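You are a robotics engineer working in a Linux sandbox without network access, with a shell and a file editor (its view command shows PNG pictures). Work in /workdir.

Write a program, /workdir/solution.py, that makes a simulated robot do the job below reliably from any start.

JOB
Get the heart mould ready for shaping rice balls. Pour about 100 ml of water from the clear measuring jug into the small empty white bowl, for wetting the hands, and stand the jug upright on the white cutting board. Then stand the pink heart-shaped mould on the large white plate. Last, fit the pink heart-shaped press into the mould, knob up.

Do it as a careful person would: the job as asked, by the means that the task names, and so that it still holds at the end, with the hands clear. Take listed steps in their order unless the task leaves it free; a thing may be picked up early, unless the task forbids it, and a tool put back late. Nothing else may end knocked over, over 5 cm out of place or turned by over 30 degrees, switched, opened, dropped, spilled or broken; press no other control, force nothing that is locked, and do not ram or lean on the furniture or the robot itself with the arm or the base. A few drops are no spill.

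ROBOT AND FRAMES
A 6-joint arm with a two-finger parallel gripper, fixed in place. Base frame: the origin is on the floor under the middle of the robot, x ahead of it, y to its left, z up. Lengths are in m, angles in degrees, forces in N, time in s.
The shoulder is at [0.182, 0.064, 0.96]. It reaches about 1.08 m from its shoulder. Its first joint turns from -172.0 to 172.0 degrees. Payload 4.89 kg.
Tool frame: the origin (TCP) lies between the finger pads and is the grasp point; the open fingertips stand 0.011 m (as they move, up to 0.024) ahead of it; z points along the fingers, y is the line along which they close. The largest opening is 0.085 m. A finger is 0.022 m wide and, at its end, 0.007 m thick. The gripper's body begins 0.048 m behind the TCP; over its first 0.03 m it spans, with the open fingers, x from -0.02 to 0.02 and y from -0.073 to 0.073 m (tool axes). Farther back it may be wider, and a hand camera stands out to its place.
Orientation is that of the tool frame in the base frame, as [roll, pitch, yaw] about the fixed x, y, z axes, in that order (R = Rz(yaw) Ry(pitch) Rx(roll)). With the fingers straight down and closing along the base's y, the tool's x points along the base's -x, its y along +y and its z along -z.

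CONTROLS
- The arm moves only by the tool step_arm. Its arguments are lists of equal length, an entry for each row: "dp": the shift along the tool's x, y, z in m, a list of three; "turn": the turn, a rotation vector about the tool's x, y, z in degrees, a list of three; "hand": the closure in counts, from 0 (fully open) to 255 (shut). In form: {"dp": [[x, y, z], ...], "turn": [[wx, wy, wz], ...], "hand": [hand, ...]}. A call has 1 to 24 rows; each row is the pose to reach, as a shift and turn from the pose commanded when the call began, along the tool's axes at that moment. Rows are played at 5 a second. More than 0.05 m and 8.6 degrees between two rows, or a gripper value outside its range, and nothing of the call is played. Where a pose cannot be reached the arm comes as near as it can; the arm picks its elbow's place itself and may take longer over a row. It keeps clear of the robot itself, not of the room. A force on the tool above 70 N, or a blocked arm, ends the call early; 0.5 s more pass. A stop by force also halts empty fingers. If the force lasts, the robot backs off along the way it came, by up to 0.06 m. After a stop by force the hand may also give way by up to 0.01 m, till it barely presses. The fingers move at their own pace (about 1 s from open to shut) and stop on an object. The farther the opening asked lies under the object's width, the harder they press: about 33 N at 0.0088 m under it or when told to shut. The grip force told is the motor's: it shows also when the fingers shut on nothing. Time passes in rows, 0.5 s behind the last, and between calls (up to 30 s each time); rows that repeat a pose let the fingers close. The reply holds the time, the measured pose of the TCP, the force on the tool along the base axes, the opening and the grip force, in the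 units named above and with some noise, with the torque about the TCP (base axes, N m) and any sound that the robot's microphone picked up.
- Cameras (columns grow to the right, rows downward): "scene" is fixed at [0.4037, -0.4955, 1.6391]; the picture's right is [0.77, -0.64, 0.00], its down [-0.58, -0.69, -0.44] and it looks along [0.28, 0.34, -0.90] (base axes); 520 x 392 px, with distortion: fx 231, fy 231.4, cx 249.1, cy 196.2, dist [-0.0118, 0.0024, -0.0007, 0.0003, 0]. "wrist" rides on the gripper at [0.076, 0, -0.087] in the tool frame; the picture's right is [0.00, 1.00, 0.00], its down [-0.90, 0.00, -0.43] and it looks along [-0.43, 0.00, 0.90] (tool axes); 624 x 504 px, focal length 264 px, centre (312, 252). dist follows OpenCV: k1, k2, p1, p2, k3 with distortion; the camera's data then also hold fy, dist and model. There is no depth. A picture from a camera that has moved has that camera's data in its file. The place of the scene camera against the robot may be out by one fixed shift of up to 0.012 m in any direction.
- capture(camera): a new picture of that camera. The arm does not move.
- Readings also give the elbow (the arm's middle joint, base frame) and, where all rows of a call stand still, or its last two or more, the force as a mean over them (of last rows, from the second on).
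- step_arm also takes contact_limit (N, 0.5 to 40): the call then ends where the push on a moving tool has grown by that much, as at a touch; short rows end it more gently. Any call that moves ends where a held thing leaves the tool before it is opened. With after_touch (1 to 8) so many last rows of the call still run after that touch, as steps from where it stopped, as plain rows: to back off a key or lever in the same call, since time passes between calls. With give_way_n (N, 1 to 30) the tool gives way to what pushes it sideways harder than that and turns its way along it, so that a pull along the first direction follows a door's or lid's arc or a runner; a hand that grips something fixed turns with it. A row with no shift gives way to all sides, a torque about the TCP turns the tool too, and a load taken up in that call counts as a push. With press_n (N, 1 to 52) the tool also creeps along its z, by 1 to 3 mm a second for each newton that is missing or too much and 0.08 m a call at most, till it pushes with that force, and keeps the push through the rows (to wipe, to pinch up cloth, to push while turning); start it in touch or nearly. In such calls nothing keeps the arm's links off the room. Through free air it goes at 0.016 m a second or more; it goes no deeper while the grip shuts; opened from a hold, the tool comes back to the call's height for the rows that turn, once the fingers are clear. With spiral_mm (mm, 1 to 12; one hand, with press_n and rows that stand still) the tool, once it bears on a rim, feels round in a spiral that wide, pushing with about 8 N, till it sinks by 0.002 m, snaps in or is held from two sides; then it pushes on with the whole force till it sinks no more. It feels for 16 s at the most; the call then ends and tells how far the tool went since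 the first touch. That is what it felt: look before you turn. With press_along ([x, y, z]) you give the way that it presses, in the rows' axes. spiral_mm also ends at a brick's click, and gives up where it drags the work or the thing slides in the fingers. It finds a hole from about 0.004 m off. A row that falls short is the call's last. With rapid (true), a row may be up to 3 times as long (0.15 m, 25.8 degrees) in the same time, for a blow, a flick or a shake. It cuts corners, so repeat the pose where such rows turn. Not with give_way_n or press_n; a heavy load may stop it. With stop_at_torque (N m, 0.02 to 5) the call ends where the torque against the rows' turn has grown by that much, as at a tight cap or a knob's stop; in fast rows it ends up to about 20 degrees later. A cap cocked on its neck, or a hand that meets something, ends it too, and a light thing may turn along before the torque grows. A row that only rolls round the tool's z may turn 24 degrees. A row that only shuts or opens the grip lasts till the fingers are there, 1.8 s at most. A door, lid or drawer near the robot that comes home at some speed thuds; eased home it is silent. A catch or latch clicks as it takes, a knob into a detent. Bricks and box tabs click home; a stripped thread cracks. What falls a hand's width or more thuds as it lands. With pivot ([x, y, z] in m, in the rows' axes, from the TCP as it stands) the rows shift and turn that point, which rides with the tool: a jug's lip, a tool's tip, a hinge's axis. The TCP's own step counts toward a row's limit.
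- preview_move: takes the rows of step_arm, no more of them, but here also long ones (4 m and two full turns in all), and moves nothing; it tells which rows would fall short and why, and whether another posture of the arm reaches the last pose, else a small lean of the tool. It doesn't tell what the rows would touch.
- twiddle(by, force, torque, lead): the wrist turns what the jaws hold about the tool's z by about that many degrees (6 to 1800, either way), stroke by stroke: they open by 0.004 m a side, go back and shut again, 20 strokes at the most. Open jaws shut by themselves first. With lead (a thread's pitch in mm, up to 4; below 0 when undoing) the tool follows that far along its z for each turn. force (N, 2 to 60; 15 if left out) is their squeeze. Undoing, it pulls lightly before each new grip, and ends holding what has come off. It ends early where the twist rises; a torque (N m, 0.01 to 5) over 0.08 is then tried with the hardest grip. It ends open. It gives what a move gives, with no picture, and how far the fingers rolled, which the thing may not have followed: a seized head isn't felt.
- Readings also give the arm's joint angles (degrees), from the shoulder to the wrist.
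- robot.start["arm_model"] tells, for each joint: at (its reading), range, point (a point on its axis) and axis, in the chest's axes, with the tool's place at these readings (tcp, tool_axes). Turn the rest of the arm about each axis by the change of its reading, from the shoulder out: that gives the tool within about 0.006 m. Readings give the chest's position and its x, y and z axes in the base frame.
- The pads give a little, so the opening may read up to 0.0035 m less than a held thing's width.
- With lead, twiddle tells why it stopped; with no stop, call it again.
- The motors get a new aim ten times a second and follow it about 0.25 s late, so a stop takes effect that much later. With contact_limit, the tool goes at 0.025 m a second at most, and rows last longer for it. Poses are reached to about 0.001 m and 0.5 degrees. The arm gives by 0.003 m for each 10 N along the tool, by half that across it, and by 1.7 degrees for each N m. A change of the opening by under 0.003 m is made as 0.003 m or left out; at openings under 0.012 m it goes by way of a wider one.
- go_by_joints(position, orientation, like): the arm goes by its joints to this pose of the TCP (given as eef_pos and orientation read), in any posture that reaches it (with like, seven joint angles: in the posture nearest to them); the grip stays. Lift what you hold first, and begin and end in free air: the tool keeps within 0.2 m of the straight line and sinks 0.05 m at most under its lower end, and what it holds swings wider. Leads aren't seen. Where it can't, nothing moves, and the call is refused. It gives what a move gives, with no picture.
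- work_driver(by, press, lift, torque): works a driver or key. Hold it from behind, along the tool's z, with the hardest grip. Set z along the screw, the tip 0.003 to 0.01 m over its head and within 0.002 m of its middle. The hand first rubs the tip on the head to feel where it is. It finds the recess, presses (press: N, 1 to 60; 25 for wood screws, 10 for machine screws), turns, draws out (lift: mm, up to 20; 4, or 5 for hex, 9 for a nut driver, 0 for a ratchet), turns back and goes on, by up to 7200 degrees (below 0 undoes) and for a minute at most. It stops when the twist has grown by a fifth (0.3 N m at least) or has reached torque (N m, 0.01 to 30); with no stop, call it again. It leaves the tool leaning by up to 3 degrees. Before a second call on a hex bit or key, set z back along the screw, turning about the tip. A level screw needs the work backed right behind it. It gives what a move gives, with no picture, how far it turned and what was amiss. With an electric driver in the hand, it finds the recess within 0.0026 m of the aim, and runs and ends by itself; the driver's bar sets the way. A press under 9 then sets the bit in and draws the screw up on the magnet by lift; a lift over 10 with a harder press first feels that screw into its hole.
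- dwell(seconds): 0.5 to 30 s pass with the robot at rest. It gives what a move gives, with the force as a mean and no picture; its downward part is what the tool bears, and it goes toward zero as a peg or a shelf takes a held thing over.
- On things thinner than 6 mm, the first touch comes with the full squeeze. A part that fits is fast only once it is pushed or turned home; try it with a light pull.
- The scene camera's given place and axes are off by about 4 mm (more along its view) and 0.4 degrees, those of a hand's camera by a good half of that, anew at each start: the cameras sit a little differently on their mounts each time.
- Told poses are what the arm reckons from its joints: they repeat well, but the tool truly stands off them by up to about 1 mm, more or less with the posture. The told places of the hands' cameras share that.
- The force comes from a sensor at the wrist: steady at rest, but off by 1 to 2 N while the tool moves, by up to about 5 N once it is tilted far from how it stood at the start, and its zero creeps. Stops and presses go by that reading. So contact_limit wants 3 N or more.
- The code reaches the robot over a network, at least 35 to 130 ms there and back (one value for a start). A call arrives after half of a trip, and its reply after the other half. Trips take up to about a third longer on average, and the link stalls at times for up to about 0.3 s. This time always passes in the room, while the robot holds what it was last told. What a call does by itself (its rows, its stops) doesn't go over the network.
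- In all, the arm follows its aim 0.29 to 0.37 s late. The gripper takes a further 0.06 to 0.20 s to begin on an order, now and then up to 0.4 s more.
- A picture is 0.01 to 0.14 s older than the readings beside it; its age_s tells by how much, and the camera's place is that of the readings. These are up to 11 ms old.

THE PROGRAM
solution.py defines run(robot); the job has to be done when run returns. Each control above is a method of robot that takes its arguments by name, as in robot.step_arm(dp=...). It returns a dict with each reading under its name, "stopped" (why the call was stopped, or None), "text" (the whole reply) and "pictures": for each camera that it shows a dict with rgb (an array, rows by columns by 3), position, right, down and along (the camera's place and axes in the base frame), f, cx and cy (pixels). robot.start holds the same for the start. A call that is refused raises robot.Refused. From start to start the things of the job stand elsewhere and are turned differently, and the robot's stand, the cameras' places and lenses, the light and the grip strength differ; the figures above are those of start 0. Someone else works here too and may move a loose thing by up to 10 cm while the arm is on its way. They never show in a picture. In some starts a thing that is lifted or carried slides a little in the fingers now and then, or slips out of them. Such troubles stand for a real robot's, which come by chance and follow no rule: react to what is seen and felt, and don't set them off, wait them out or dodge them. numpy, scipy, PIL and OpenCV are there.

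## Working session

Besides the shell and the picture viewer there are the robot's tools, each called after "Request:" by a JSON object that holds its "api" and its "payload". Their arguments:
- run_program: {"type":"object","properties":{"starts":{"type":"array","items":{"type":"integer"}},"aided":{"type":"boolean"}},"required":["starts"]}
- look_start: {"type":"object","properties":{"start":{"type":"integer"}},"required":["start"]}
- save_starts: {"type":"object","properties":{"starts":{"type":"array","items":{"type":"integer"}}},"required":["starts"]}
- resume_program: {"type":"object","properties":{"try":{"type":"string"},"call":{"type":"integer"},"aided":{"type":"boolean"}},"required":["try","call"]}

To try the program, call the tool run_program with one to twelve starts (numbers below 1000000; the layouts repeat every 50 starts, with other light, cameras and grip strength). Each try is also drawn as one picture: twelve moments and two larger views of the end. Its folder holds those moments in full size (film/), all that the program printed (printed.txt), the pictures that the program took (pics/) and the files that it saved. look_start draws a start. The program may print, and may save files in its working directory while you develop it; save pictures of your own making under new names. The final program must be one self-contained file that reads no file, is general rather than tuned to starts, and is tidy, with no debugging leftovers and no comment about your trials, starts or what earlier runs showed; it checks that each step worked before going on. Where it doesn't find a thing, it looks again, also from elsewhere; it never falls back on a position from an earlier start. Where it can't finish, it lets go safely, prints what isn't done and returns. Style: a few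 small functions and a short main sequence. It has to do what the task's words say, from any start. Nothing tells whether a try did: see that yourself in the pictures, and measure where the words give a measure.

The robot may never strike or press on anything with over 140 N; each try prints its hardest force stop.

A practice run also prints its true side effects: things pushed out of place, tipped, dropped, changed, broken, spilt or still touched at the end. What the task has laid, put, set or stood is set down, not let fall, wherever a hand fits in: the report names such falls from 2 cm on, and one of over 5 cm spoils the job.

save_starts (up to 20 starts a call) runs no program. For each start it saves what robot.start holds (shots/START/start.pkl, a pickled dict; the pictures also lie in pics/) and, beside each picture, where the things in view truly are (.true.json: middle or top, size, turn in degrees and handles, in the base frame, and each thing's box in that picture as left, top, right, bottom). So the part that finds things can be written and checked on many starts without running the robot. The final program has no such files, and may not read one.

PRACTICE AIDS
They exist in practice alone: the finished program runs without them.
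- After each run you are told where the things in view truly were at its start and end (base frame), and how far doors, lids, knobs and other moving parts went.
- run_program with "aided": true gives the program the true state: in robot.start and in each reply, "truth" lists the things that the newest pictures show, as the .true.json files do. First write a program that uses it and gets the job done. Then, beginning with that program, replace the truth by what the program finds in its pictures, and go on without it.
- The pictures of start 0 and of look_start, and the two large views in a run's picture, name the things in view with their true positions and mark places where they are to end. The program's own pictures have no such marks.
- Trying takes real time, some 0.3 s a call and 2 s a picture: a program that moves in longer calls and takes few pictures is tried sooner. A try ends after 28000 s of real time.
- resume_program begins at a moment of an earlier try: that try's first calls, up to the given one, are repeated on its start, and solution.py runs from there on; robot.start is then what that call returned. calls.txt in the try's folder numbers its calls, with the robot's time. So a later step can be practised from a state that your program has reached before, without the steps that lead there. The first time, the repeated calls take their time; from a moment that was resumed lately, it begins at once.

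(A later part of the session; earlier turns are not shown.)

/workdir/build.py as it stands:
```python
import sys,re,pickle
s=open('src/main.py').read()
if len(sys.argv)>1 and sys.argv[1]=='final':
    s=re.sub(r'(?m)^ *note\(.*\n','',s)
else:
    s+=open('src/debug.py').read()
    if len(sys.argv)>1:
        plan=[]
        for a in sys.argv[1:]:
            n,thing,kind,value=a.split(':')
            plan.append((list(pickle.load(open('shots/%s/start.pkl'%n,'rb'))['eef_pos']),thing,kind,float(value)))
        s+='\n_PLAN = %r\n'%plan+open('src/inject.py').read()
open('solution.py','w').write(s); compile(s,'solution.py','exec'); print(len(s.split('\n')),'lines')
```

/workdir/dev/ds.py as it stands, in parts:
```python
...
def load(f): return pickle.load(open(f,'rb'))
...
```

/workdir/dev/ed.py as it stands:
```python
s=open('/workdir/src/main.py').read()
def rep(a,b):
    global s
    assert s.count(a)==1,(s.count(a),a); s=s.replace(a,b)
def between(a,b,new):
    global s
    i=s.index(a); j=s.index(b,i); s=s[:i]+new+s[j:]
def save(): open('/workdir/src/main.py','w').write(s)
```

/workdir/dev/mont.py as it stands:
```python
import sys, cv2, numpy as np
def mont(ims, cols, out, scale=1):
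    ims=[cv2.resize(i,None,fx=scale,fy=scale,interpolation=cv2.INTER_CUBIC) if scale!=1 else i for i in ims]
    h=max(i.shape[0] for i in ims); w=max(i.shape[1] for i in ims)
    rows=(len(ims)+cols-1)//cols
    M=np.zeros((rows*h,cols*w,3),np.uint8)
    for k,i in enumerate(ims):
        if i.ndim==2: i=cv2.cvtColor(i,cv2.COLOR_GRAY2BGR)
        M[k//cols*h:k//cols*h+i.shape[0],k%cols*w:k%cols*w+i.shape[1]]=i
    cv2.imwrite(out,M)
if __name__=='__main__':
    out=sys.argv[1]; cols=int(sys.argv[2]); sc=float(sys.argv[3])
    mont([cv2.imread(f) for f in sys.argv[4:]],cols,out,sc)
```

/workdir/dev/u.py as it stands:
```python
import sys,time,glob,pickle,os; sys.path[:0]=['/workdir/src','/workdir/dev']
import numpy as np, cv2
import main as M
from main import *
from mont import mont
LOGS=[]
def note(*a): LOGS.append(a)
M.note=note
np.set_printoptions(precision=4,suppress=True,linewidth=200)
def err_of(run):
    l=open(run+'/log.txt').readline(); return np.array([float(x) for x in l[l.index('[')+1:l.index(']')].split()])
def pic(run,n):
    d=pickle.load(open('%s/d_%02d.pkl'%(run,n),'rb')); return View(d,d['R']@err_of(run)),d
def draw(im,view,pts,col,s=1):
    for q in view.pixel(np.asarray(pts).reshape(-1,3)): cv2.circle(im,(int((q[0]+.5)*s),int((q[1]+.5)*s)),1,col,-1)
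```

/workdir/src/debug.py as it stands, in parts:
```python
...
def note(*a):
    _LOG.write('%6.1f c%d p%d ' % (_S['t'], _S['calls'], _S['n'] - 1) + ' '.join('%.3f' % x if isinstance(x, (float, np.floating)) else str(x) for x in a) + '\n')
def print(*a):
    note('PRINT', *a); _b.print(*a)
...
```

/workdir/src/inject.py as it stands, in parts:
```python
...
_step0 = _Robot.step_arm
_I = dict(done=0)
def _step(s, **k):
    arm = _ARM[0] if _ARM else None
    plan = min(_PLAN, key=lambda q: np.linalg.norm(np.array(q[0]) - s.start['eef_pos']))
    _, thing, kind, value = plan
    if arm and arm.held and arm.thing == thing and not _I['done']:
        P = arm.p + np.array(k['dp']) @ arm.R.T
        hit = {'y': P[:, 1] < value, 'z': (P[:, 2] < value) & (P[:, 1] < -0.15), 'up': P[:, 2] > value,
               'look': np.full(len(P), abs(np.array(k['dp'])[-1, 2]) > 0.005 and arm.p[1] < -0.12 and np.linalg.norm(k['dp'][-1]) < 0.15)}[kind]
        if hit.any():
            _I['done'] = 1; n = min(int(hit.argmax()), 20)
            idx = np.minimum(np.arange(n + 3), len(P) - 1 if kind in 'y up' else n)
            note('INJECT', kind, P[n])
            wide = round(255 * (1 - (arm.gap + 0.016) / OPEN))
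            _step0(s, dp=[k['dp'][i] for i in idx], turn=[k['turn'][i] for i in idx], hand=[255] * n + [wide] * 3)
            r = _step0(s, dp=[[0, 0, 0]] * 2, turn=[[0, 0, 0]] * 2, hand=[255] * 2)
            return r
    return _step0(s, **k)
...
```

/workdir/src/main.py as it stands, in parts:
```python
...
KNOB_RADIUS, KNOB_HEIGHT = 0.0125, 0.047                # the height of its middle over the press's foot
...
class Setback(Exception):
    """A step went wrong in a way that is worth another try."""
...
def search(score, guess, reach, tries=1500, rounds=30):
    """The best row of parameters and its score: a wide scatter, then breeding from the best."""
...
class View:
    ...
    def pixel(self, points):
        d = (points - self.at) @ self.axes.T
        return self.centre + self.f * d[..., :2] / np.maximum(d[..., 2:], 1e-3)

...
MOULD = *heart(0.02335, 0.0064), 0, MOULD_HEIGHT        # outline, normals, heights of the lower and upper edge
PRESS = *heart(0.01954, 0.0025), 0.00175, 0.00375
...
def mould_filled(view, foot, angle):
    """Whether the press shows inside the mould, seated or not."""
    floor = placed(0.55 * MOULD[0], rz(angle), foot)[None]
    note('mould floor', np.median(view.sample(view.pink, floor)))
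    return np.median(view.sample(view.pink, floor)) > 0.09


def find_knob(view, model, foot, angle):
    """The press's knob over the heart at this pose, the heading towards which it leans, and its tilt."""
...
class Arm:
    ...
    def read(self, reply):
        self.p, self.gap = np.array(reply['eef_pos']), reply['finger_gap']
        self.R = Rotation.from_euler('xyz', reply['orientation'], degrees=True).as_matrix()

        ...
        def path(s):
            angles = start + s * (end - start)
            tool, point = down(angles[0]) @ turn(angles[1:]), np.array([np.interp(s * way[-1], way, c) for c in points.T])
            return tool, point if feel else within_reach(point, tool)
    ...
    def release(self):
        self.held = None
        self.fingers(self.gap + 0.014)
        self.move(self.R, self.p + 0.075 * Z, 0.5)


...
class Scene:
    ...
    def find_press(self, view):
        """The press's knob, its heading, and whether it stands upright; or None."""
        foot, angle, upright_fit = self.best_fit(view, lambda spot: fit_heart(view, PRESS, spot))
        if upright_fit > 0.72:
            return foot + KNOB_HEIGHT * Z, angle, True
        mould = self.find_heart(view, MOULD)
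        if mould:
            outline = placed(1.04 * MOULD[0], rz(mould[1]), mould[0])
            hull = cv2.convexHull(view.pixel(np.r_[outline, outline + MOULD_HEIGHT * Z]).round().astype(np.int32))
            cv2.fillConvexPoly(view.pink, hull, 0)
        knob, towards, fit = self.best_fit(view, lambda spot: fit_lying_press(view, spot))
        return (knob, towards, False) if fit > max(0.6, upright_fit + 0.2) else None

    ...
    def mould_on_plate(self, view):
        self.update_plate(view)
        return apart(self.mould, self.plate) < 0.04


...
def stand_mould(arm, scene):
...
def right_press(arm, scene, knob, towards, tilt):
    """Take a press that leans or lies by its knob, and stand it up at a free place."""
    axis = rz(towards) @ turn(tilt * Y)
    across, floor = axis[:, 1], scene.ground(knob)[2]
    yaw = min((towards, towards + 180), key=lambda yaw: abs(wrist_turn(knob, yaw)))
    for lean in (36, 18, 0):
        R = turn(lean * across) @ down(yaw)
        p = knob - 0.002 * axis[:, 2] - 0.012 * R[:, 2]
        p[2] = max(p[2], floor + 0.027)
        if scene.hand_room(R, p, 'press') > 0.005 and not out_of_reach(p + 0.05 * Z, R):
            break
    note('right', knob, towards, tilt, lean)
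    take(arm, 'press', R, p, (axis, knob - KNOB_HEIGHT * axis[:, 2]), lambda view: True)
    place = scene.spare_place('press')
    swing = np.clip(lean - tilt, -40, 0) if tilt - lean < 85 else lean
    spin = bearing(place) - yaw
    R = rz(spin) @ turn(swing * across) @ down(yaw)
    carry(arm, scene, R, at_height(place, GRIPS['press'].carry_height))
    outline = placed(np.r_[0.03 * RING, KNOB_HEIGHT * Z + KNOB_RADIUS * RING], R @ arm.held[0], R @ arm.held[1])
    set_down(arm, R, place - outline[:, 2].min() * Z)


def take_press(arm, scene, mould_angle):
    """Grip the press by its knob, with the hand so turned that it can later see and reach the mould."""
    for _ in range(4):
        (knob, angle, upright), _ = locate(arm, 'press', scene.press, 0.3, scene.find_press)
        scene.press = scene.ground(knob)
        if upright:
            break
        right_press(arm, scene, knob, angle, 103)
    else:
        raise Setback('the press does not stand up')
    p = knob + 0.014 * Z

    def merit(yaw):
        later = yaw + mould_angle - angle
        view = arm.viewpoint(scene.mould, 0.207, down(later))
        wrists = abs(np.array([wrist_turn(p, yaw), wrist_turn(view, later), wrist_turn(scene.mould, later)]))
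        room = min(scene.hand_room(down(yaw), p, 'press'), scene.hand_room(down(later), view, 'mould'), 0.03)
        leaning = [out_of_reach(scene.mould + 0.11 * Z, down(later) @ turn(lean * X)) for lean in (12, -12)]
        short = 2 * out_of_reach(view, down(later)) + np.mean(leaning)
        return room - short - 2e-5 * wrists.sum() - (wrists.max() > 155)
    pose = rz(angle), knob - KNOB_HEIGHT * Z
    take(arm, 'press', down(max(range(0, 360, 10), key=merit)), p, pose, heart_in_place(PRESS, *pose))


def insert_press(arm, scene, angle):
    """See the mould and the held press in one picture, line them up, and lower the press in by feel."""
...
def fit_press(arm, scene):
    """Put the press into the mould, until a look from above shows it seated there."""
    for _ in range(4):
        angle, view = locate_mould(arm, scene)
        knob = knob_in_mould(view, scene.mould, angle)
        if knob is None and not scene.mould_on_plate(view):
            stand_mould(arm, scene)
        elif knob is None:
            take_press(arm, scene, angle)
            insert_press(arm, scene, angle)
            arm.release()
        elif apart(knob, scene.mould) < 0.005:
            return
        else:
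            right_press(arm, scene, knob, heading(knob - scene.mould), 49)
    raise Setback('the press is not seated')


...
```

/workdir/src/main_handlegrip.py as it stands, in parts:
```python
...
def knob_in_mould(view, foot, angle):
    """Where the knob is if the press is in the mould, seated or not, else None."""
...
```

```bash
cd /workdir && export OMP_NUM_THREADS=1 && cat > dev/e5.py <<'E'
import sys; sys.path.insert(0,'dev')
from ed import *
rep('''        """The press's knob, its heading, and whether it stands upright; or None."""
''','''        """The press's knob, its heading (if tilted: the way it leans) and its tilt, or None."""
''')
rep('''            return foot + KNOB_HEIGHT * Z, angle, True
''','''            knob, towards, tilt = find_knob(view, PRESS, foot, angle)
            return (knob, towards, tilt) if tilt > 10 else (foot + KNOB_HEIGHT * Z, angle, 0)
''')
rep("return (knob, towards, False) if fit","return (knob, towards, 103) if fit")
rep("    for lean in (36, 18, 0):\n","    for lean in np.minimum((36, 18, 0), tilt):\n")
rep('''        (knob, angle, upright), _ = locate''','''        (knob, angle, tilt), _ = locate''')
rep('''        if upright:
            break
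        right_press(arm, scene, knob, angle, 103)
''','''        if not tilt:
            break
        right_press(arm, scene, knob, angle, tilt)
''')
between("        knob = knob_in_mould(view","    raise Setback('the press is not seated')",'''        if mould_filled(view, scene.mould, angle):
            knob, towards, tilt = find_knob(view, MOULD, scene.mould, angle)
            if tilt < 7:
                return
            right_press(arm, scene, knob, towards, tilt)
        elif scene.mould_on_plate(view):
            take_press(arm, scene, angle)
            insert_press(arm, scene, angle)
            arm.release()
        else:
            stand_mould(arm, scene)
''')
save()
E
python dev/e5.py; python - <<'E'
s=open('/workdir/src/inject.py').read()
s=s.replace("""        hit = {'y'""","""        if kind.startswith('tip'):
            hit = P[:, 1] < value
            if not hit.any(): return _step0(s, **k)
            _I['done'] = 1; n = int(hit.argmax()) + 1; note('INJECT', kind, P[n - 1])
            _step0(s, dp=k['dp'][:n], turn=k['turn'][:n], hand=[255] * n)
            ax = np.array([1., 0, 0]) * (1 if kind == 'tip+' else -1); T = [(ax * 7.2 * i).tolist() for i in range(1, 9)]
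            _step0(s, dp=[[0, 0, 0]] * 14, turn=T + [T[-1]] * 6, hand=[255] * 9 + [60] * 5)
            return _step0(s, dp=[[0, 0, 0]] * 8, turn=(-np.array(T)).tolist(), hand=[255] * 8)
        if kind == 'rim':
            if 'contact_limit' not in k: return _step0(s, **k)
            _I['done'] = 1; note('INJECT', kind); off = np.array([np.cos(value), np.sin(value), 0]) * 0.011
            _step0(s, dp=[(off + [0, 0, 0.004 * i]).tolist() for i in range(4)], turn=[[0, 0, 0]] * 4, hand=[255] * 4)
            _step0(s, dp=[[0, 0, 0]] * 5 + [[0, 0, -0.04]] * 2, turn=[[0, 0, 0]] * 7, hand=[20] * 7)
            return _step0(s, dp=[[0, 0, 0]] * 3, turn=[[0, 0, 0]] * 3, hand=[255] * 3)
        hit = {'y'""")
open('/workdir/src/inject.py','w').write(s)
E
python build.py 0:press:tip+:0.1 2:press:tip-:0.0 3:press:rim:0 4:press:rim:1.6 5:press:tip+:-0.15 6:press:z:1.02 7:press:rim:3.1 11:press:tip-:-0.2
```

```text
1064 lines
```

Request:
{"api": "run_program", "payload": {"starts": [0,2,3,4,5,6,7,11], "aided": true}}

```text
start 0: the program ran to its end; ended at 258 s after 142 calls; force stops 0; side effects: none; picture: runs/022_start0/film.png
truly, at the start (base frame, m): measuring jug middle [0.499, -0.417, 0.972], turned -61.0 degrees; small rice bowl middle [0.465, -0.213, 0.93], turned -102.0 degrees; board top [0.815, 0.03, 0.911], turned -89.0 degrees; heart rice mould middle [0.591, 0.057, 0.918], turned -153.0 degrees; serving plate top [0.737, -0.406, 0.906], turned 159.0 degrees; heart rice press middle [0.545, 0.167, 0.928], turned -91.0 degrees; heart mould top [0.591, 0.056, 0.9], turned -153.0 degrees
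truly, at the end (base frame, m): measuring jug middle [0.824, 0.013, 0.983], turned -60.0 degrees; small rice bowl middle [0.465, -0.213, 0.93], turned -102.0 degrees; board top [0.815, 0.03, 0.911], turned -89.0 degrees; heart rice mould middle [0.738, -0.409, 0.924], turned -164.0 degrees; heart rice press middle [0.739, -0.41, 0.934], turned -165.0 degrees; serving plate middle [0.737, -0.406, 0.91], turned 159.0 degrees; right unit drawer middle [0.627, -0.25, 0.78], slid to 0.0 (shut 0.0, open 0.475)
truly, parts that move: right unit drawer slides from 0 (shut) to 475 (open) mm: 0 at the start, 0 to 0 on the way, 0 at the end; lunch box catch turns from 0 (shut) to 100 (open) degrees: 0 at the start, 0 to 0 on the way, 0 at the end; lunch box lid turns from 0 (shut) to 105 (open) degrees: -0 at the start, -0 to -0 on the way, -0 at the end
fit_press: it has moved, or something is in the way
fit_press: what was held slipped
Done, with about 97 ml in the bowl.

start 2: the program ran to its end; ended at 234 s after 125 calls; force stops 0; side effects: none; picture: runs/022_start2/film.png
truly, at the start (base frame, m): measuring jug middle [0.512, -0.317, 0.972], turned -100.0 degrees; small rice bowl middle [0.483, -0.138, 0.93], turned -96.0 degrees; board top [0.765, 0.03, 0.911], turned -89.0 degrees; heart rice mould middle [0.429, 0.108, 0.918], turned 154.0 degrees; serving plate top [0.727, -0.388, 0.906], turned 177.0 degrees; heart rice press middle [0.394, 0.223, 0.928], turned 91.0 degrees; heart mould top [0.429, 0.107, 0.9], turned 154.0 degrees
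truly, at the end (base frame, m): measuring jug middle [0.774, 0.016, 0.983], turned -60.0 degrees; small rice bowl middle [0.483, -0.138, 0.93], turned -96.0 degrees; heart rice mould middle [0.726, -0.389, 0.924], turned 100.0 degrees; serving plate top [0.727, -0.388, 0.906], turned 177.0 degrees; heart rice press middle [0.726, -0.389, 0.934], turned 100.0 degrees; heart mould top [0.725, -0.389, 0.906], turned 100.0 degrees; serving plate middle [0.727, -0.388, 0.91], turned 177.0 degrees; lunch box lid middle [0.997, -0.365, 0.967], turned to -0.0 degrees (shut 0.0, open 105.0); lunch box middle [1.0, -0.365, 0.921], turned -86.0 degrees; right unit drawer middle [0.577, -0.25, 0.78], slid to 0.0 (shut 0.0, open 0.475)
truly, parts that move: right unit drawer slides from 0 (shut) to 475 (open) mm: 0 at the start, 0 to 0 on the way, 0 at the end; lunch box catch turns from 0 (shut) to 100 (open) degrees: 0 at the start, 0 to 0 on the way, 0 at the end; right middle cupboard door turns from 0 (shut) to 108 (open) degrees: 0 at the start, 0 to 0 on the way, 0 at the end; lunch box lid turns from 0 (shut) to 105 (open) degrees: -0 at the start, -0 to -0 on the way, -0 at the end
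fit_press: what was held slipped
Done, with about 103 ml in the bowl.

start 3: the program ran to its end; ended at 274 s after 151 calls; force stops 0; side effects: heart rice mould was let fall 3 cm into its place; picture: runs/022_start3/film.png
truly, at the start (base frame, m): measuring jug middle [0.438, -0.346, 0.972], turned 104.0 degrees; small rice bowl middle [0.466, -0.056, 0.93], turned -116.0 degrees; board top [0.765, 0.08, 0.911], turned -89.0 degrees; heart rice mould middle [0.476, 0.158, 0.918], turned 91.0 degrees; serving plate top [0.694, -0.241, 0.906], turned -8.0 degrees; heart rice press middle [0.442, 0.264, 0.928], turned -108.0 degrees; heart mould top [0.475, 0.158, 0.9], turned 91.0 degrees
truly, at the end (base frame, m): measuring jug middle [0.774, 0.067, 0.983], turned -60.0 degrees; small rice bowl middle [0.466, -0.056, 0.93], turned -116.0 degrees; board top [0.765, 0.08, 0.911], turned -89.0 degrees; heart rice mould middle [0.7, -0.256, 0.924], turned 34.0 degrees; serving plate top [0.694, -0.241, 0.906], turned -8.0 degrees; heart rice press middle [0.7, -0.256, 0.934], turned 34.0 degrees; heart mould top [0.7, -0.255, 0.906], turned 34.0 degrees; serving plate middle [0.694, -0.241, 0.91], turned -8.0 degrees; lunch box catch middle [0.923, -0.321, 0.944], turned to 0.0 degrees (shut 0.0, open 100.0); dip dish middle [0.88, -0.195, 0.913], turned -90.0 degrees; lunch box lid middle [0.997, -0.315, 0.967], turned to -0.0 degrees (shut 0.0, open 105.0); lunch box middle [1.0, -0.315, 0.921], turned -86.0 degrees; nori strip middle [0.998, -0.135, 0.905], its own corners [[0.95, -0.119, 0.904], [0.95, -0.152, 0.904], [1.045, -0.152, 0.904], [1.045, -0.119, 0.904]], 100% lying open; nori strip middle [1.0, -0.085, 0.905],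 its own corners [[0.954, -0.065, 0.904], [0.951, -0.097, 0.904], [1.046, -0.106, 0.904], [1.049, -0.073, 0.904]], 100% lying open; nori tray middle [1.0, -0.085, 0.906], turned -93.0 degrees; nori strip middle [1.002, -0.035, 0.905], its own corners [[0.955, -0.018, 0.904], [0.954, -0.051, 0.904], [1.049, -0.053, 0.904], [1.05, -0.02, 0.904]], 100% lying open
truly, parts that move: lunch box catch turns from 0 (shut) to 100 (open) degrees: 0 at the start, 0 to 0 on the way, 0 at the end; lunch box lid turns from 0 (shut) to 105 (open) degrees: -0 at the start, -0 to -0 on the way, -0 at the end
pour_water: the jug has slid too far in the fingers
fit_press: what was held slipped
fit_press: what was held slipped
Done, with about 102 ml in the bowl.

start 4: the program ran to its end; ended at 350 s after 194 calls; force stops 0; side effects: none; picture: runs/022_start4/film.png
truly, at the start (base frame, m): measuring jug middle [0.456, -0.266, 0.972], turned -138.0 degrees; small rice bowl middle [0.483, -0.054, 0.93], turned 125.0 degrees; board top [0.765, 0.08, 0.911], turned -88.0 degrees; heart rice mould middle [0.396, 0.262, 0.918], turned -120.0 degrees; serving plate top [0.725, -0.359, 0.906], turned 80.0 degrees; heart rice press middle [0.575, 0.202, 0.928], turned -11.0 degrees; heart mould top [0.397, 0.262, 0.9], turned -120.0 degrees; white board middle [0.765, 0.08, 0.905], turned -88.0 degrees
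truly, at the end (base frame, m): measuring jug middle [0.771, 0.065, 0.983], turned -60.0 degrees; small rice bowl middle [0.483, -0.054, 0.93], turned 125.0 degrees; board top [0.765, 0.08, 0.911], turned -88.0 degrees; heart rice mould middle [0.724, -0.358, 0.924], turned -161.0 degrees; serving plate top [0.725, -0.359, 0.906], turned 80.0 degrees; heart rice press middle [0.717, -0.363, 0.955], turned -171.0 degrees; heart mould top [0.724, -0.359, 0.906], turned -161.0 degrees; serving plate middle [0.725, -0.359, 0.91], turned 80.0 degrees; lunch box lid middle [0.997, -0.315, 0.967], turned to -0.0 degrees (shut 0.0, open 105.0); lunch box middle [1.0, -0.315, 0.921], turned -86.0 degrees; right unit drawer middle [0.577, -0.2, 0.78], slid to 0.0 (shut 0.0, open 0.475); nori strip middle [1.0, -0.085, 0.905], its own corners [[0.954, -0.064, 0.904], [0.951, -0.097, 0.904], [1.046, -0.106, 0.904], [1.049, -0.073, 0.904]], 100% lying open; nori tray middle [1.0, -0.085, 0.906], turned -93.0 degrees
truly, parts that move: right unit drawer slides from 0 (shut) to 475 (open) mm: 0 at the start, 0 to 0 on the way, 0 at the end; lunch box catch turns from 0 (shut) to 100 (open) degrees: 0 at the start, 0 to 0 on the way, 0 at the end; lunch box lid turns from 0 (shut) to 105 (open) degrees: -0 at the start, -0 to -0 on the way, -0 at the end
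stand_mould: it has moved, or something is in the way
fit_press: what was held slipped
fit_press: it has moved, or something is in the way
fit_press: the fingers missed it
fit_press: it has moved, or something is in the way
fit_press: the fingers missed it
fit_press: it has moved, or something is in the way
fit_press: it has moved, or something is in the way
fit_press: the fingers missed it
Not done: the press in the mould

start 5: the program ran to its end; ended at 209 s after 122 calls; force stops 0; side effects: none; picture: runs/022_start5/film.png
truly, at the start (base frame, m): measuring jug middle [0.408, -0.252, 0.972], turned -104.0 degrees; small rice bowl middle [0.394, -0.025, 0.93], turned 20.0 degrees; board top [0.765, 0.08, 0.911], turned -88.0 degrees; heart rice mould middle [0.488, 0.208, 0.918], turned -25.0 degrees; serving plate top [0.654, -0.341, 0.906], turned 54.0 degrees; heart rice press middle [0.526, 0.376, 0.928], turned -81.0 degrees; heart mould top [0.488, 0.209, 0.9], turned -25.0 degrees; triangle rice press middle [0.687, 0.36, 0.928], turned -90.0 degrees
truly, at the end (base frame, m): measuring jug middle [0.777, 0.067, 0.983], turned -62.0 degrees; small rice bowl middle [0.394, -0.025, 0.93], turned 21.0 degrees; heart rice mould middle [0.655, -0.339, 0.924], turned -77.0 degrees; serving plate top [0.654, -0.341, 0.906], turned 54.0 degrees; heart rice press middle [0.655, -0.339, 0.934], turned -77.0 degrees; heart mould top [0.656, -0.339, 0.906], turned -77.0 degrees; serving plate middle [0.654, -0.341, 0.91], turned 54.0 degrees; lunch box catch middle [0.923, -0.32, 0.944], turned to 0.0 degrees (shut 0.0, open 100.0); dip dish middle [0.88, -0.195, 0.913], turned -90.0 degrees; lunch box lid middle [0.997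, -0.315, 0.967], turned to -0.0 degrees (shut 0.0, open 105.0); lunch box middle [1.0, -0.315, 0.921], turned -86.0 degrees; right unit drawer middle [0.577, -0.2, 0.78], slid to 0.0 (shut 0.0, open 0.475); nori strip middle [0.998, -0.135, 0.905], its own corners [[0.95, -0.119, 0.904], [0.95, -0.151, 0.904], [1.045, -0.151, 0.904], [1.045, -0.119, 0.904]], 100% lying open
truly, parts that move: right unit drawer slides from 0 (shut) to 475 (open) mm: 0 at the start, 0 to 0 on the way, 0 at the end; lunch box catch turns from 0 (shut) to 100 (open) degrees: 0 at the start, 0 to 0 on the way, 0 at the end; lunch box lid turns from 0 (shut) to 105 (open) degrees: -0 at the start, -0 to -0 on the way, -0 at the end
fit_press: what was held slipped
fit_press: it has moved, or something is in the way
Done, with about 98 ml in the bowl.

start 6: the program ran to its end; ended at 230 s after 127 calls; force stops 0; side effects: none; picture: runs/022_start6/film.png
truly, at the start (base frame, m): measuring jug middle [0.435, -0.243, 0.972], turned 95.0 degrees; small rice bowl middle [0.399, -0.051, 0.93], turned -159.0 degrees; board top [0.765, 0.08, 0.911], turned -89.0 degrees; heart rice mould middle [0.394, 0.338, 0.918], turned 144.0 degrees; serving plate top [0.688, -0.276, 0.906], turned -128.0 degrees; heart rice press middle [0.565, 0.414, 0.928], turned 53.0 degrees; heart mould top [0.393, 0.337, 0.9], turned 144.0 degrees
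truly, at the end (base frame, m): measuring jug middle [0.771, 0.07, 0.983], turned -61.0 degrees; small rice bowl middle [0.399, -0.051, 0.93], turned -159.0 degrees; heart rice mould middle [0.683, -0.276, 0.924], turned 109.0 degrees; serving plate top [0.688, -0.276, 0.906], turned -128.0 degrees; heart rice press middle [0.683, -0.275, 0.934], turned 109.0 degrees; heart mould top [0.682, -0.276, 0.906], turned 109.0 degrees; serving plate middle [0.688, -0.276, 0.91], turned -128.0 degrees; lunch box catch middle [0.923, -0.321, 0.944], turned to 0.0 degrees (shut 0.0, open 100.0); dip dish middle [0.88, -0.195, 0.913], turned -90.0 degrees; lunch box lid middle [0.997, -0.315, 0.967], turned to -0.0 degrees (shut 0.0, open 105.0); lunch box middle [1.0, -0.315, 0.921], turned -86.0 degrees; nori strip middle [0.998, -0.135, 0.905], its own corners [[0.95, -0.119, 0.904], [0.95, -0.152, 0.904], [1.045, -0.152, 0.904], [1.045, -0.119, 0.904]], 100% lying open; right unit drawer middle [0.577, -0.2, 0.78], slid to 0.0 (shut 0.0, open 0.475); nori strip middle [1.0, -0.085, 0.905], its own corners [[0.954, -0.065, 0.904], [0.951, -0.097, 0.904], [1.046, -0.106, 0.904], [1.049, -0.073, 0.904]], 100% lying open; nori tray middle [1.0, -0.085, 0.906], turned -93.0 degrees; nori strip middle [1.002, -0.035, 0.905], its own corners [[0.955, -0.018, 0.904], [0.954, -0.051, 0.904], [1.049, -0.053, 0.904], [1.05, -0.02, 0.904]], 100% lying open
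truly, parts that move: right unit drawer slides from 0 (shut) to 475 (open) mm: 0 at the start, 0 to 0 on the way, 0 at the end; right middle cupboard door turns from 0 (shut) to 108 (open) degrees: 0 at the start, 0 to 0 on the way, 0 at the end; lunch box catch turns from 0 (shut) to 100 (open) degrees: 0 at the start, 0 to 0 on the way, 0 at the end; lunch box lid turns from 0 (shut) to 105 (open) degrees: -0 at the start, -0 to -0 on the way, -0 at the end
fit_press: what was held slipped
Done, with about 101 ml in the bowl.

start 7: the program ran to its end; ended at 279 s after 161 calls; force stops 0; side effects: none; picture: runs/022_start7/film.png
truly, at the start (base frame, m): measuring jug middle [0.457, -0.427, 0.972], turned 1.0 degrees; small rice bowl middle [0.486, -0.164, 0.93], turned 103.0 degrees; board top [0.815, 0.03, 0.911], turned -88.0 degrees; heart rice mould middle [0.6, -0.017, 0.918], turned -99.0 degrees; serving plate top [0.705, -0.312, 0.906], turned -97.0 degrees; heart rice press middle [0.577, 0.279, 0.928], turned -28.0 degrees; heart mould top [0.601, -0.017, 0.9], turned -99.0 degrees
truly, at the end (base frame, m): measuring jug middle [0.821, 0.013, 0.983], turned -60.0 degrees; small rice bowl middle [0.486, -0.164, 0.93], turned 103.0 degrees; heart rice mould middle [0.706, -0.316, 0.924], turned -73.0 degrees; serving plate top [0.705, -0.312, 0.906], turned -97.0 degrees; heart rice press middle [0.714, -0.321, 0.97], turned -73.0 degrees; heart mould top [0.707, -0.315, 0.906], turned -73.0 degrees; serving plate middle [0.705, -0.312, 0.91], turned -97.0 degrees; dip dish middle [0.93, -0.245, 0.913], turned -90.0 degrees; lunch box catch middle [0.973, -0.37, 0.944], turned to 0.0 degrees (shut 0.0, open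 100.0); right unit drawer middle [0.627, -0.25, 0.78], slid to 0.0 (shut 0.0, open 0.475); lunch box lid middle [1.047, -0.365, 0.967], turned to -0.0 degrees (shut 0.0, open 105.0); lunch box middle [1.05, -0.365, 0.921], turned -86.0 degrees; nori strip middle [1.048, -0.185, 0.905], its own corners [[1.0, -0.169, 0.904], [1.0, -0.201, 0.904], [1.095, -0.201, 0.904], [1.095, -0.169, 0.904]], 100% lying open; white board middle [0.815, 0.03, 0.905], turned -88.0 degrees; nori strip middle [1.05, -0.135, 0.905], its own corners [[1.004, -0.114, 0.904], [1.001, -0.147, 0.904], [1.096, -0.156, 0.904], [1.099, -0.123, 0.904]], 100% lying open; nori tray middle [1.05, -0.135, 0.906], turned -93.0 degrees
truly, parts that move: right unit drawer slides from 0 (shut) to 475 (open) mm: 0 at the start, 0 to 0 on the way, 0 at the end; lunch box catch turns from 0 (shut) to 100 (open) degrees: 0 at the start, 0 to 0 on the way, 0 at the end; lunch box lid turns from 0 (shut) to 105 (open) degrees: -0 at the start, -0 to -0 on the way, -0 at the end
fit_press: what was held slipped
fit_press: it has moved, or something is in the way
fit_press: it has moved, or something is in the way
fit_press: it has moved, or something is in the way
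fit_press: it has moved, or something is in the way
fit_press: it has moved, or something is in the way
fit_press: it has moved, or something is in the way
fit_press: it has moved, or something is in the way
Not done: the press in the mould

start 11: the program ran to its end; ended at 405 s after 196 calls; force stops 0; side effects: none; picture: runs/022_start11/film.png
truly, at the start (base frame, m): measuring jug middle [0.446, -0.312, 0.972], turned -105.0 degrees; small rice bowl middle [0.5, 0.058, 0.93], turned -125.0 degrees; board top [0.815, 0.13, 0.911], turned -88.0 degrees; heart rice mould middle [0.436, 0.32, 0.918], turned 75.0 degrees; serving plate top [0.777, -0.198, 0.906], turned 2.0 degrees; heart rice press middle [0.564, 0.409, 0.928], turned -136.0 degrees; heart mould top [0.435, 0.32, 0.9], turned 75.0 degrees
truly, at the end (base frame, m): measuring jug middle [0.822, 0.115, 0.983], turned -60.0 degrees; small rice bowl middle [0.5, 0.058, 0.93], turned -125.0 degrees; board top [0.815, 0.13, 0.911], turned -88.0 degrees; heart rice mould middle [0.778, -0.195, 0.924], turned 31.0 degrees; serving plate top [0.777, -0.198, 0.906], turned 2.0 degrees; heart rice press middle [0.778, -0.196, 0.934], turned 31.0 degrees; heart mould top [0.778, -0.195, 0.906], turned 31.0 degrees; serving plate middle [0.777, -0.198, 0.91], turned 2.0 degrees; lunch box catch middle [0.973, -0.27, 0.944], turned to 0.0 degrees (shut 0.0, open 100.0); dip dish middle [0.93, -0.145, 0.913], turned -90.0 degrees; lunch box lid middle [1.047, -0.265, 0.967], turned to -0.0 degrees (shut 0.0, open 105.0); lunch box middle [1.05, -0.265, 0.921], turned -86.0 degrees; nori strip middle [1.048, -0.085, 0.905], its own corners [[1.0, -0.069, 0.904], [1.0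, -0.101, 0.904], [1.095, -0.101, 0.904], [1.095, -0.069, 0.904]], 100% lying open; nori strip middle [1.05, -0.035, 0.905], its own corners [[1.004, -0.014, 0.904], [1.001, -0.047, 0.904], [1.096, -0.056, 0.904], [1.099, -0.023, 0.904]], 100% lying open; nori tray middle [1.05, -0.035, 0.906], turned -93.0 degrees; right unit drawer middle [0.627, -0.15, 0.78], slid to 0.0 (shut 0.0, open 0.475)
truly, parts that move: right unit drawer slides from 0 (shut) to 475 (open) mm: 0 at the start, 0 to 0 on the way, 0 at the end; right middle cupboard door turns from 0 (shut) to 108 (open) degrees: 0 at the start, 0 to 0 on the way, 0 at the end; lunch box catch turns from 0 (shut) to 100 (open) degrees: 0 at the start, 0 to 0 on the way, 0 at the end; lunch box lid turns from 0 (shut) to 105 (open) degrees: -0 at the start, -0 to -0 on the way, -0 at the end
fit_press: what was held slipped
fit_press: the press is not to be seen
fit_press: the press is not to be seen
Done, with about 103 ml in the bowl.
```

```bash
cd /workdir && for s in 3 4 7 11 5; do echo "== $s"; sed -n '/INJECT/,$p' runs/022_start$s/log.txt | grep -v "rim 0\|mould floor\|STEP\|in place\|route" | cut -c1-130 | head -19; done; grep -h " right " runs/022_start{0,2,6}/log.txt; cat > dev/t7.py <<'E'
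from u import *
import re
ims=[]
for s in (3,4,7,11):
    run='runs/022_start%d'%s; t=open(run+'/log.txt').read(); n=int(re.search(r' p(\d+) INJECT',t)[1])
    for k in (1,2,3):
        v,d=pic(run,n+k); tr=d['all']['heart rice press']; c=v.pixel(np.array(tr['middle'])).astype(int).clip(70,434)
        c=v.pixel(np.array(tr['middle'])).astype(int).clip(70,[554,434])
        ims.append(d['rgb'][c[1]-70:c[1]+70,c[0]-70:c[0]+70,::-1].copy())
        if k==1: print(s,tr)
mont(ims,6,'/tmp/a.png',1.7)
E
python dev/t7.py
```

```text
== 3
 190.2 c104 p34 INJECT rim
 196.9 c107 p34 PRINT fit_press: what was held slipped
 203.6 c112 p35 best [ 0.7001 -0.2452  0.906 ] 25.041 0.941
 203.6 c112 p35 knob [ 0.0126 -0.0346] 0.747
 203.6 c112 p35 right [ 0.7127 -0.2798  0.953 ] -69.934 51.550 0.000
 212.6 c118 p37 gap 0.026
 221.2 c121 p37   stopped stopped in row 14: the held thing left the tool; t [0.4775, 0.1584, 0.9979] [0.5, 2.1, -1.1] 0.000
 221.2 c121 p37 PRINT fit_press: what was held slipped
 231.1 c127 p38 best [ 0.7028 -0.2555  0.906 ] 33.678 1.000
 234.9 c129 p39 best [0.4609 0.1403 0.9   ] 133.596 0.999
 234.9 c129 p39 knob [-0.0021 -0.0013] 0.870
 243.7 c135 p41 gap 0.027
 250.3 c138 p42 press held [ 1.9498  1.3695  3.4696 -1.2046  0.1913 -0.1596] 0.702
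 250.3 c138 p42 best [ 0.702 -0.255  0.906] 33.473 1.000
 255.5 c140 p42   stopped stopped in row 9: the force on the tool changed by [0.7011, -0.2544, 1.0034] [-0.3, 0.5, 0.9] 0.027
 255.5 c140 p42 inserted [0.0008 0.0002 0.0366]
 258.2 c143 p43 press held [ 0.9986  0.4077  0.7514 -0.6994 -0.052   0.3657] 0.652
 258.2 c143 p43 best [ 0.7019 -0.2551  0.906 ] 33.670 0.999
 267.5 c146 p43   stopped stopped in row 13: the force on the tool changed b [0.7021, -0.2551, 0.9677] [0.5, 0.3, 0.8] 0.027
== 4
 179.0 c97 p33 INJECT rim
 186.1 c100 p33 PRINT fit_press: what was held slipped
 193.6 c105 p34 best [ 0.7265 -0.36    0.906 ] -161.123 0.753
 193.6 c105 p34 knob [-0.0078 -0.0157] 0.767
 193.6 c105 p34 right [ 0.7188 -0.3757  0.953 ] -116.367 21.922 0.000
 201.7 c109 p35   stopped stopped in row 3: the force on the tool changed by [0.718, -0.3764, 0.9641] [-0.2, -0.8, 0.9] 0.051
 201.7 c109 p35 PRINT fit_press: it has moved, or something is in the way
 210.4 c115 p36 best [ 0.7267 -0.3601  0.906 ] -160.892 0.748
 210.4 c115 p36 knob [-0.0094 -0.0143] 0.759
 210.4 c115 p36 right [ 0.7172 -0.3744  0.953 ] -123.434 21.357 0.000
 220.3 c121 p38 gap 0.040
 220.3 c121 p38 PRINT fit_press: the fingers missed it
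 229.8 c127 p39 best [ 0.7238 -0.3581  0.906 ] -161.155 0.735
 229.8 c127 p39 knob [-0.0032 -0.0162] 0.755
 229.8 c127 p39 right [ 0.7206 -0.3744  0.953 ] -101.285 20.630 0.000
 237.1 c131 p40   stopped stopped in row 3: the force on the tool changed by [0.7201, -0.3753, 0.9689] [-0.1, -0.7, 1.8] 0.049
 237.1 c131 p40 PRINT fit_press: it has moved, or something is in the way
 245.5 c137 p41 best [ 0.7313 -0.3662  0.906 ] 68.028 0.643
 248.8 c139 p42 best [ 0.7339 -0.3519  0.906 ] -158.487 0.643
== 7
 159.5 c86 p30 INJECT rim
 166.5 c89 p30 PRINT fit_press: what was held slipped
 173.0 c94 p31 best [ 0.7068 -0.3166  0.906 ] -73.551 0.852
 173.0 c94 p31 knob [ 0.0083 -0.0041] 0.892
 173.0 c94 p31 right [ 0.715  -0.3207  0.953 ] -26.661 11.334 0.000
 180.8 c98 p32   stopped stopped in row 3: the force on the tool changed by [0.7143, -0.3207, 0.9685] [0.0, -0.8, 1.8] 0.050
 180.8 c98 p32 PRINT fit_press: it has moved, or something is in the way
 189.3 c104 p33 best [ 0.7068 -0.3171  0.906 ] -73.512 0.856
 189.3 c104 p33 knob [ 0.0086 -0.0044] 0.914
 189.3 c104 p33 right [ 0.7153 -0.3215  0.953 ] -27.313 11.827 0.000
 196.8 c108 p34   stopped stopped in row 3: the force on the tool changed by [0.7143, -0.3212, 0.9685] [0.3, -0.8, 1.5] 0.049
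 196.8 c108 p34 PRINT fit_press: it has moved, or something is in the way
 204.8 c114 p35 best [ 0.7066 -0.3163  0.906 ] -73.508 0.851
 204.8 c114 p35 knob [ 0.0093 -0.0039] 0.895
 204.8 c114 p35 right [ 0.7159 -0.3203  0.953 ] -22.884 12.436 0.000
 212.3 c118 p36   stopped stopped in row 3: the force on the tool changed by [0.7154, -0.3201, 0.9685] [-0.1, -1.0, 1.9] 0.049
 212.3 c118 p36 PRINT fit_press: it has moved, or something is in the way
 220.2 c124 p37 best [ 0.7065 -0.3164  0.906 ] -73.555 0.859
 220.2 c124 p37 knob [ 0.0092 -0.0037] 0.926
== 11
 149.9 c82 p29 INJECT tip- [ 0.6718 -0.2085  1.0162]
 158.9 c85 p29 PRINT fit_press: what was held slipped
 169.3 c91 p30 best [ 0.7786 -0.1965  0.906 ] 31.296 1.000
 173.2 c93 p31 best [ 0.5563 -0.2493  0.9   ] -107.148 0.491
 173.2 c93 p31 best [ 0.7786 -0.1954  0.906 ] 31.022 0.931
 173.2 c93 p31 best [ 0.5709 -0.2743  0.9125] -95.075 0.733
 177.0 c95 p32 best [ 0.8143 -0.1605  0.906 ] 140.056 0.627
 177.0 c95 p32 best [ 0.779  -0.1957  0.906 ] 30.803 0.938
 177.0 c95 p32 best [ 0.5753 -0.2759  0.9125] -104.297 0.788
 180.3 c97 p33 best [ 0.5834 -0.2426  0.9   ] 119.189 0.671
 180.3 c97 p33 best [ 0.7788 -0.1957  0.906 ] 30.341 0.985
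 180.3 c97 p33 best [ 0.5708 -0.2721  0.9125] -88.445 0.668
 187.1 c99 p34 best [ 0.8085 -0.2381  0.906 ] 34.305 0.980
 187.1 c99 p34 knob [-0.0246  0.055 ] 0.402
 192.1 c101 p35 best [ 0.573  -0.2516  0.9   ] -7.036 0.508
 192.1 c101 p35 best [ 0.7784 -0.1963  0.906 ] 31.276 1.000
 192.1 c101 p35 best [ 0.5989 -0.231   0.9125] -7.177 0.639
 198.7 c103 p36 best [ 0.8274 -0.2136  0.906 ] 66.041 0.956
 198.7 c103 p36 knob [-0.055   0.0405] 0.509
== 5
 140.6 c81 p29 INJECT tip+ [ 0.6888 -0.1617  1.0042]
 148.9 c84 p29 PRINT fit_press: what was held slipped
 157.7 c90 p30 best [ 0.655  -0.3395  0.906 ] -76.789 1.000
 160.5 c92 p31 best [ 0.6779 -0.1535  0.9   ] -84.308 0.999
 160.5 c92 p31 knob [0.0007 0.0009] 0.928
 164.8 c95 p32 PRINT fit_press: it has moved, or something is in the way
 173.2 c101 p33 best [ 0.6549 -0.3393  0.906 ] -76.765 1.000
 176.2 c103 p34 best [ 0.7375 -0.1796  0.9   ] -85.886 0.999
 176.2 c103 p34 knob [0.0012 0.0002] 0.875
 178.3 c105 p35 best [ 0.7376 -0.1795  0.9   ] -86.013 0.999
 178.3 c105 p35 knob [0.0006 0.0005] 0.865
 187.7 c111 p37 gap 0.027
 192.0 c114 p38 press held [ 0.8072 -0.7457 -0.2833  0.3891 -0.0226 -0.0984] 0.846
 192.0 c114 p38 best [ 0.6549 -0.3395  0.906 ] -76.832 1.000
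 202.2 c117 p38   stopped stopped in row 12: the force on the tool changed b [0.6554, -0.3398, 0.9673] [0.6, 0.1, 0.4] 0.027
 202.2 c117 p38 inserted [0.0002 0.0002 0.0004]
 208.5 c122 p39 best [ 0.6553 -0.3393  0.906 ] -76.542 1.000
 208.5 c122 p39 knob [0.0013 0.0002] 1.255
 208.5 c122 p39 PRINT Done, with about 98 ml in the bowl.
 195.3 c109 p37 right [0.437  0.0258 0.9125] -144.911 103 36
 172.5 c95 p31 right [ 0.7306 -0.1403  0.947 ] -104.316 11.442 11.442Traceback (most recent call last):
  File "/workdir/dev/t7.py", line 7, in <module>
    v,d=pic(run,n+k); tr=d['all']['heart rice press']; c=v.pixel(np.array(tr['middle'])).astype(int).clip(70,434)
                                                                          ~~^^^^^^^^^^
KeyError: 'middle'
```

View /tmp/a.png

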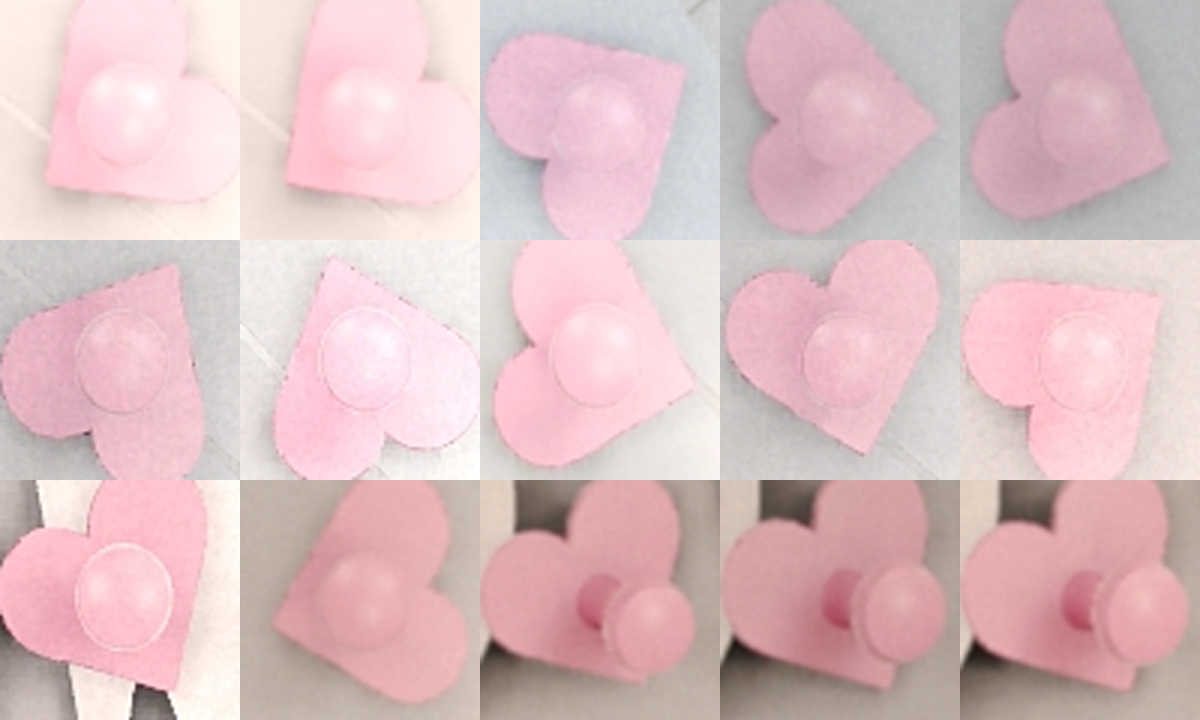

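```bash
cd /workdir && cat > dev/t7.py <<'E'
from u import *
import re
ims=[]
for s in (3,4,7,11):
    run='runs/022_start%d'%s; t=open(run+'/log.txt').read(); n=int(re.search(r' p(\d+) INJECT',t)[1])
    for k in ((1,2,3) if s!=11 else (2,3,4)):
        v,d=pic(run,n+k); tr=d['all']['heart rice press']; key=[k for k in tr if 'middle' in k][0]
        c=v.pixel(np.array(tr[key])).astype(int).clip(70,[554,434])
        ims.append(d['rgb'][c[1]-70:c[1]+70,c[0]-70:c[0]+70,::-1].copy())
        if k==2: print(s,tr)
mont(ims,6,'/tmp/a.png',1.7)
E
python dev/t7.py
```

```text
Traceback (most recent call last):
  File "/workdir/dev/t7.py", line 7, in <module>
    v,d=pic(run,n+k); tr=d['all']['heart rice press']; key=[k for k in tr if 'middle' in k][0]
                                                           ~~~~~~~~~~~~~~~~~~~~~~~~~~~~~~~~^^^
IndexError: list index out of range
```

View /tmp/a.png

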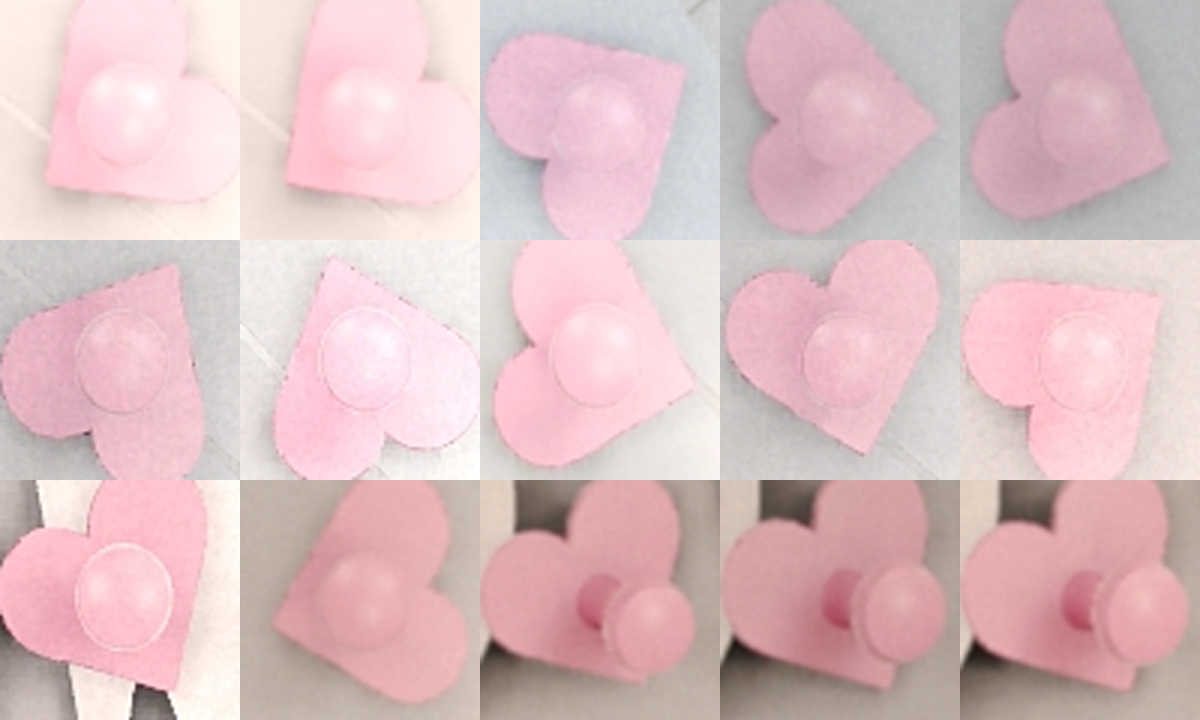

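```bash
cd /workdir && python - <<'E'
import pickle
d=pickle.load(open('runs/022_start7/d_31.pkl','rb')); print(d['all']['heart rice press'])
E
sed -i "s/key=\[k for k in tr if 'middle' in k\]\[0\]/key=[k for k in tr if isinstance(tr[k],list) and len(tr[k])==3][0]/" dev/t7.py; python dev/t7.py
```

```text
{'name': 'heart rice press', 'centre': [0.714, -0.322, 0.97], 'size': [0.074, 0.066, 0.056], 'yaw': -73.0, 'tilt': 0, 'foot_top_z': [0.942, 0.998]}
3 {'name': 'heart rice press', 'centre': [0.704, -0.266, 0.947], 'size': [0.074, 0.066, 0.056], 'yaw': 22.0, 'tilt': 67, 'foot_top_z': [0.904, 0.99]}
4 {'name': 'heart rice press', 'centre': [0.734, -0.352, 0.97], 'size': [0.074, 0.066, 0.056], 'yaw': -159.0, 'tilt': 0, 'foot_top_z': [0.942, 0.998]}
7 {'name': 'heart rice press', 'centre': [0.714, -0.322, 0.97], 'size': [0.074, 0.066, 0.056], 'yaw': -73.0, 'tilt': 0, 'foot_top_z': [0.942, 0.998]}
11 {'name': 'heart rice press', 'centre': [0.575, -0.257, 0.921], 'size': [0.074, 0.066, 0.056], 'yaw': 172.0, 'tilt': 113, 'foot_top_z': [0.88, 0.963]}
```

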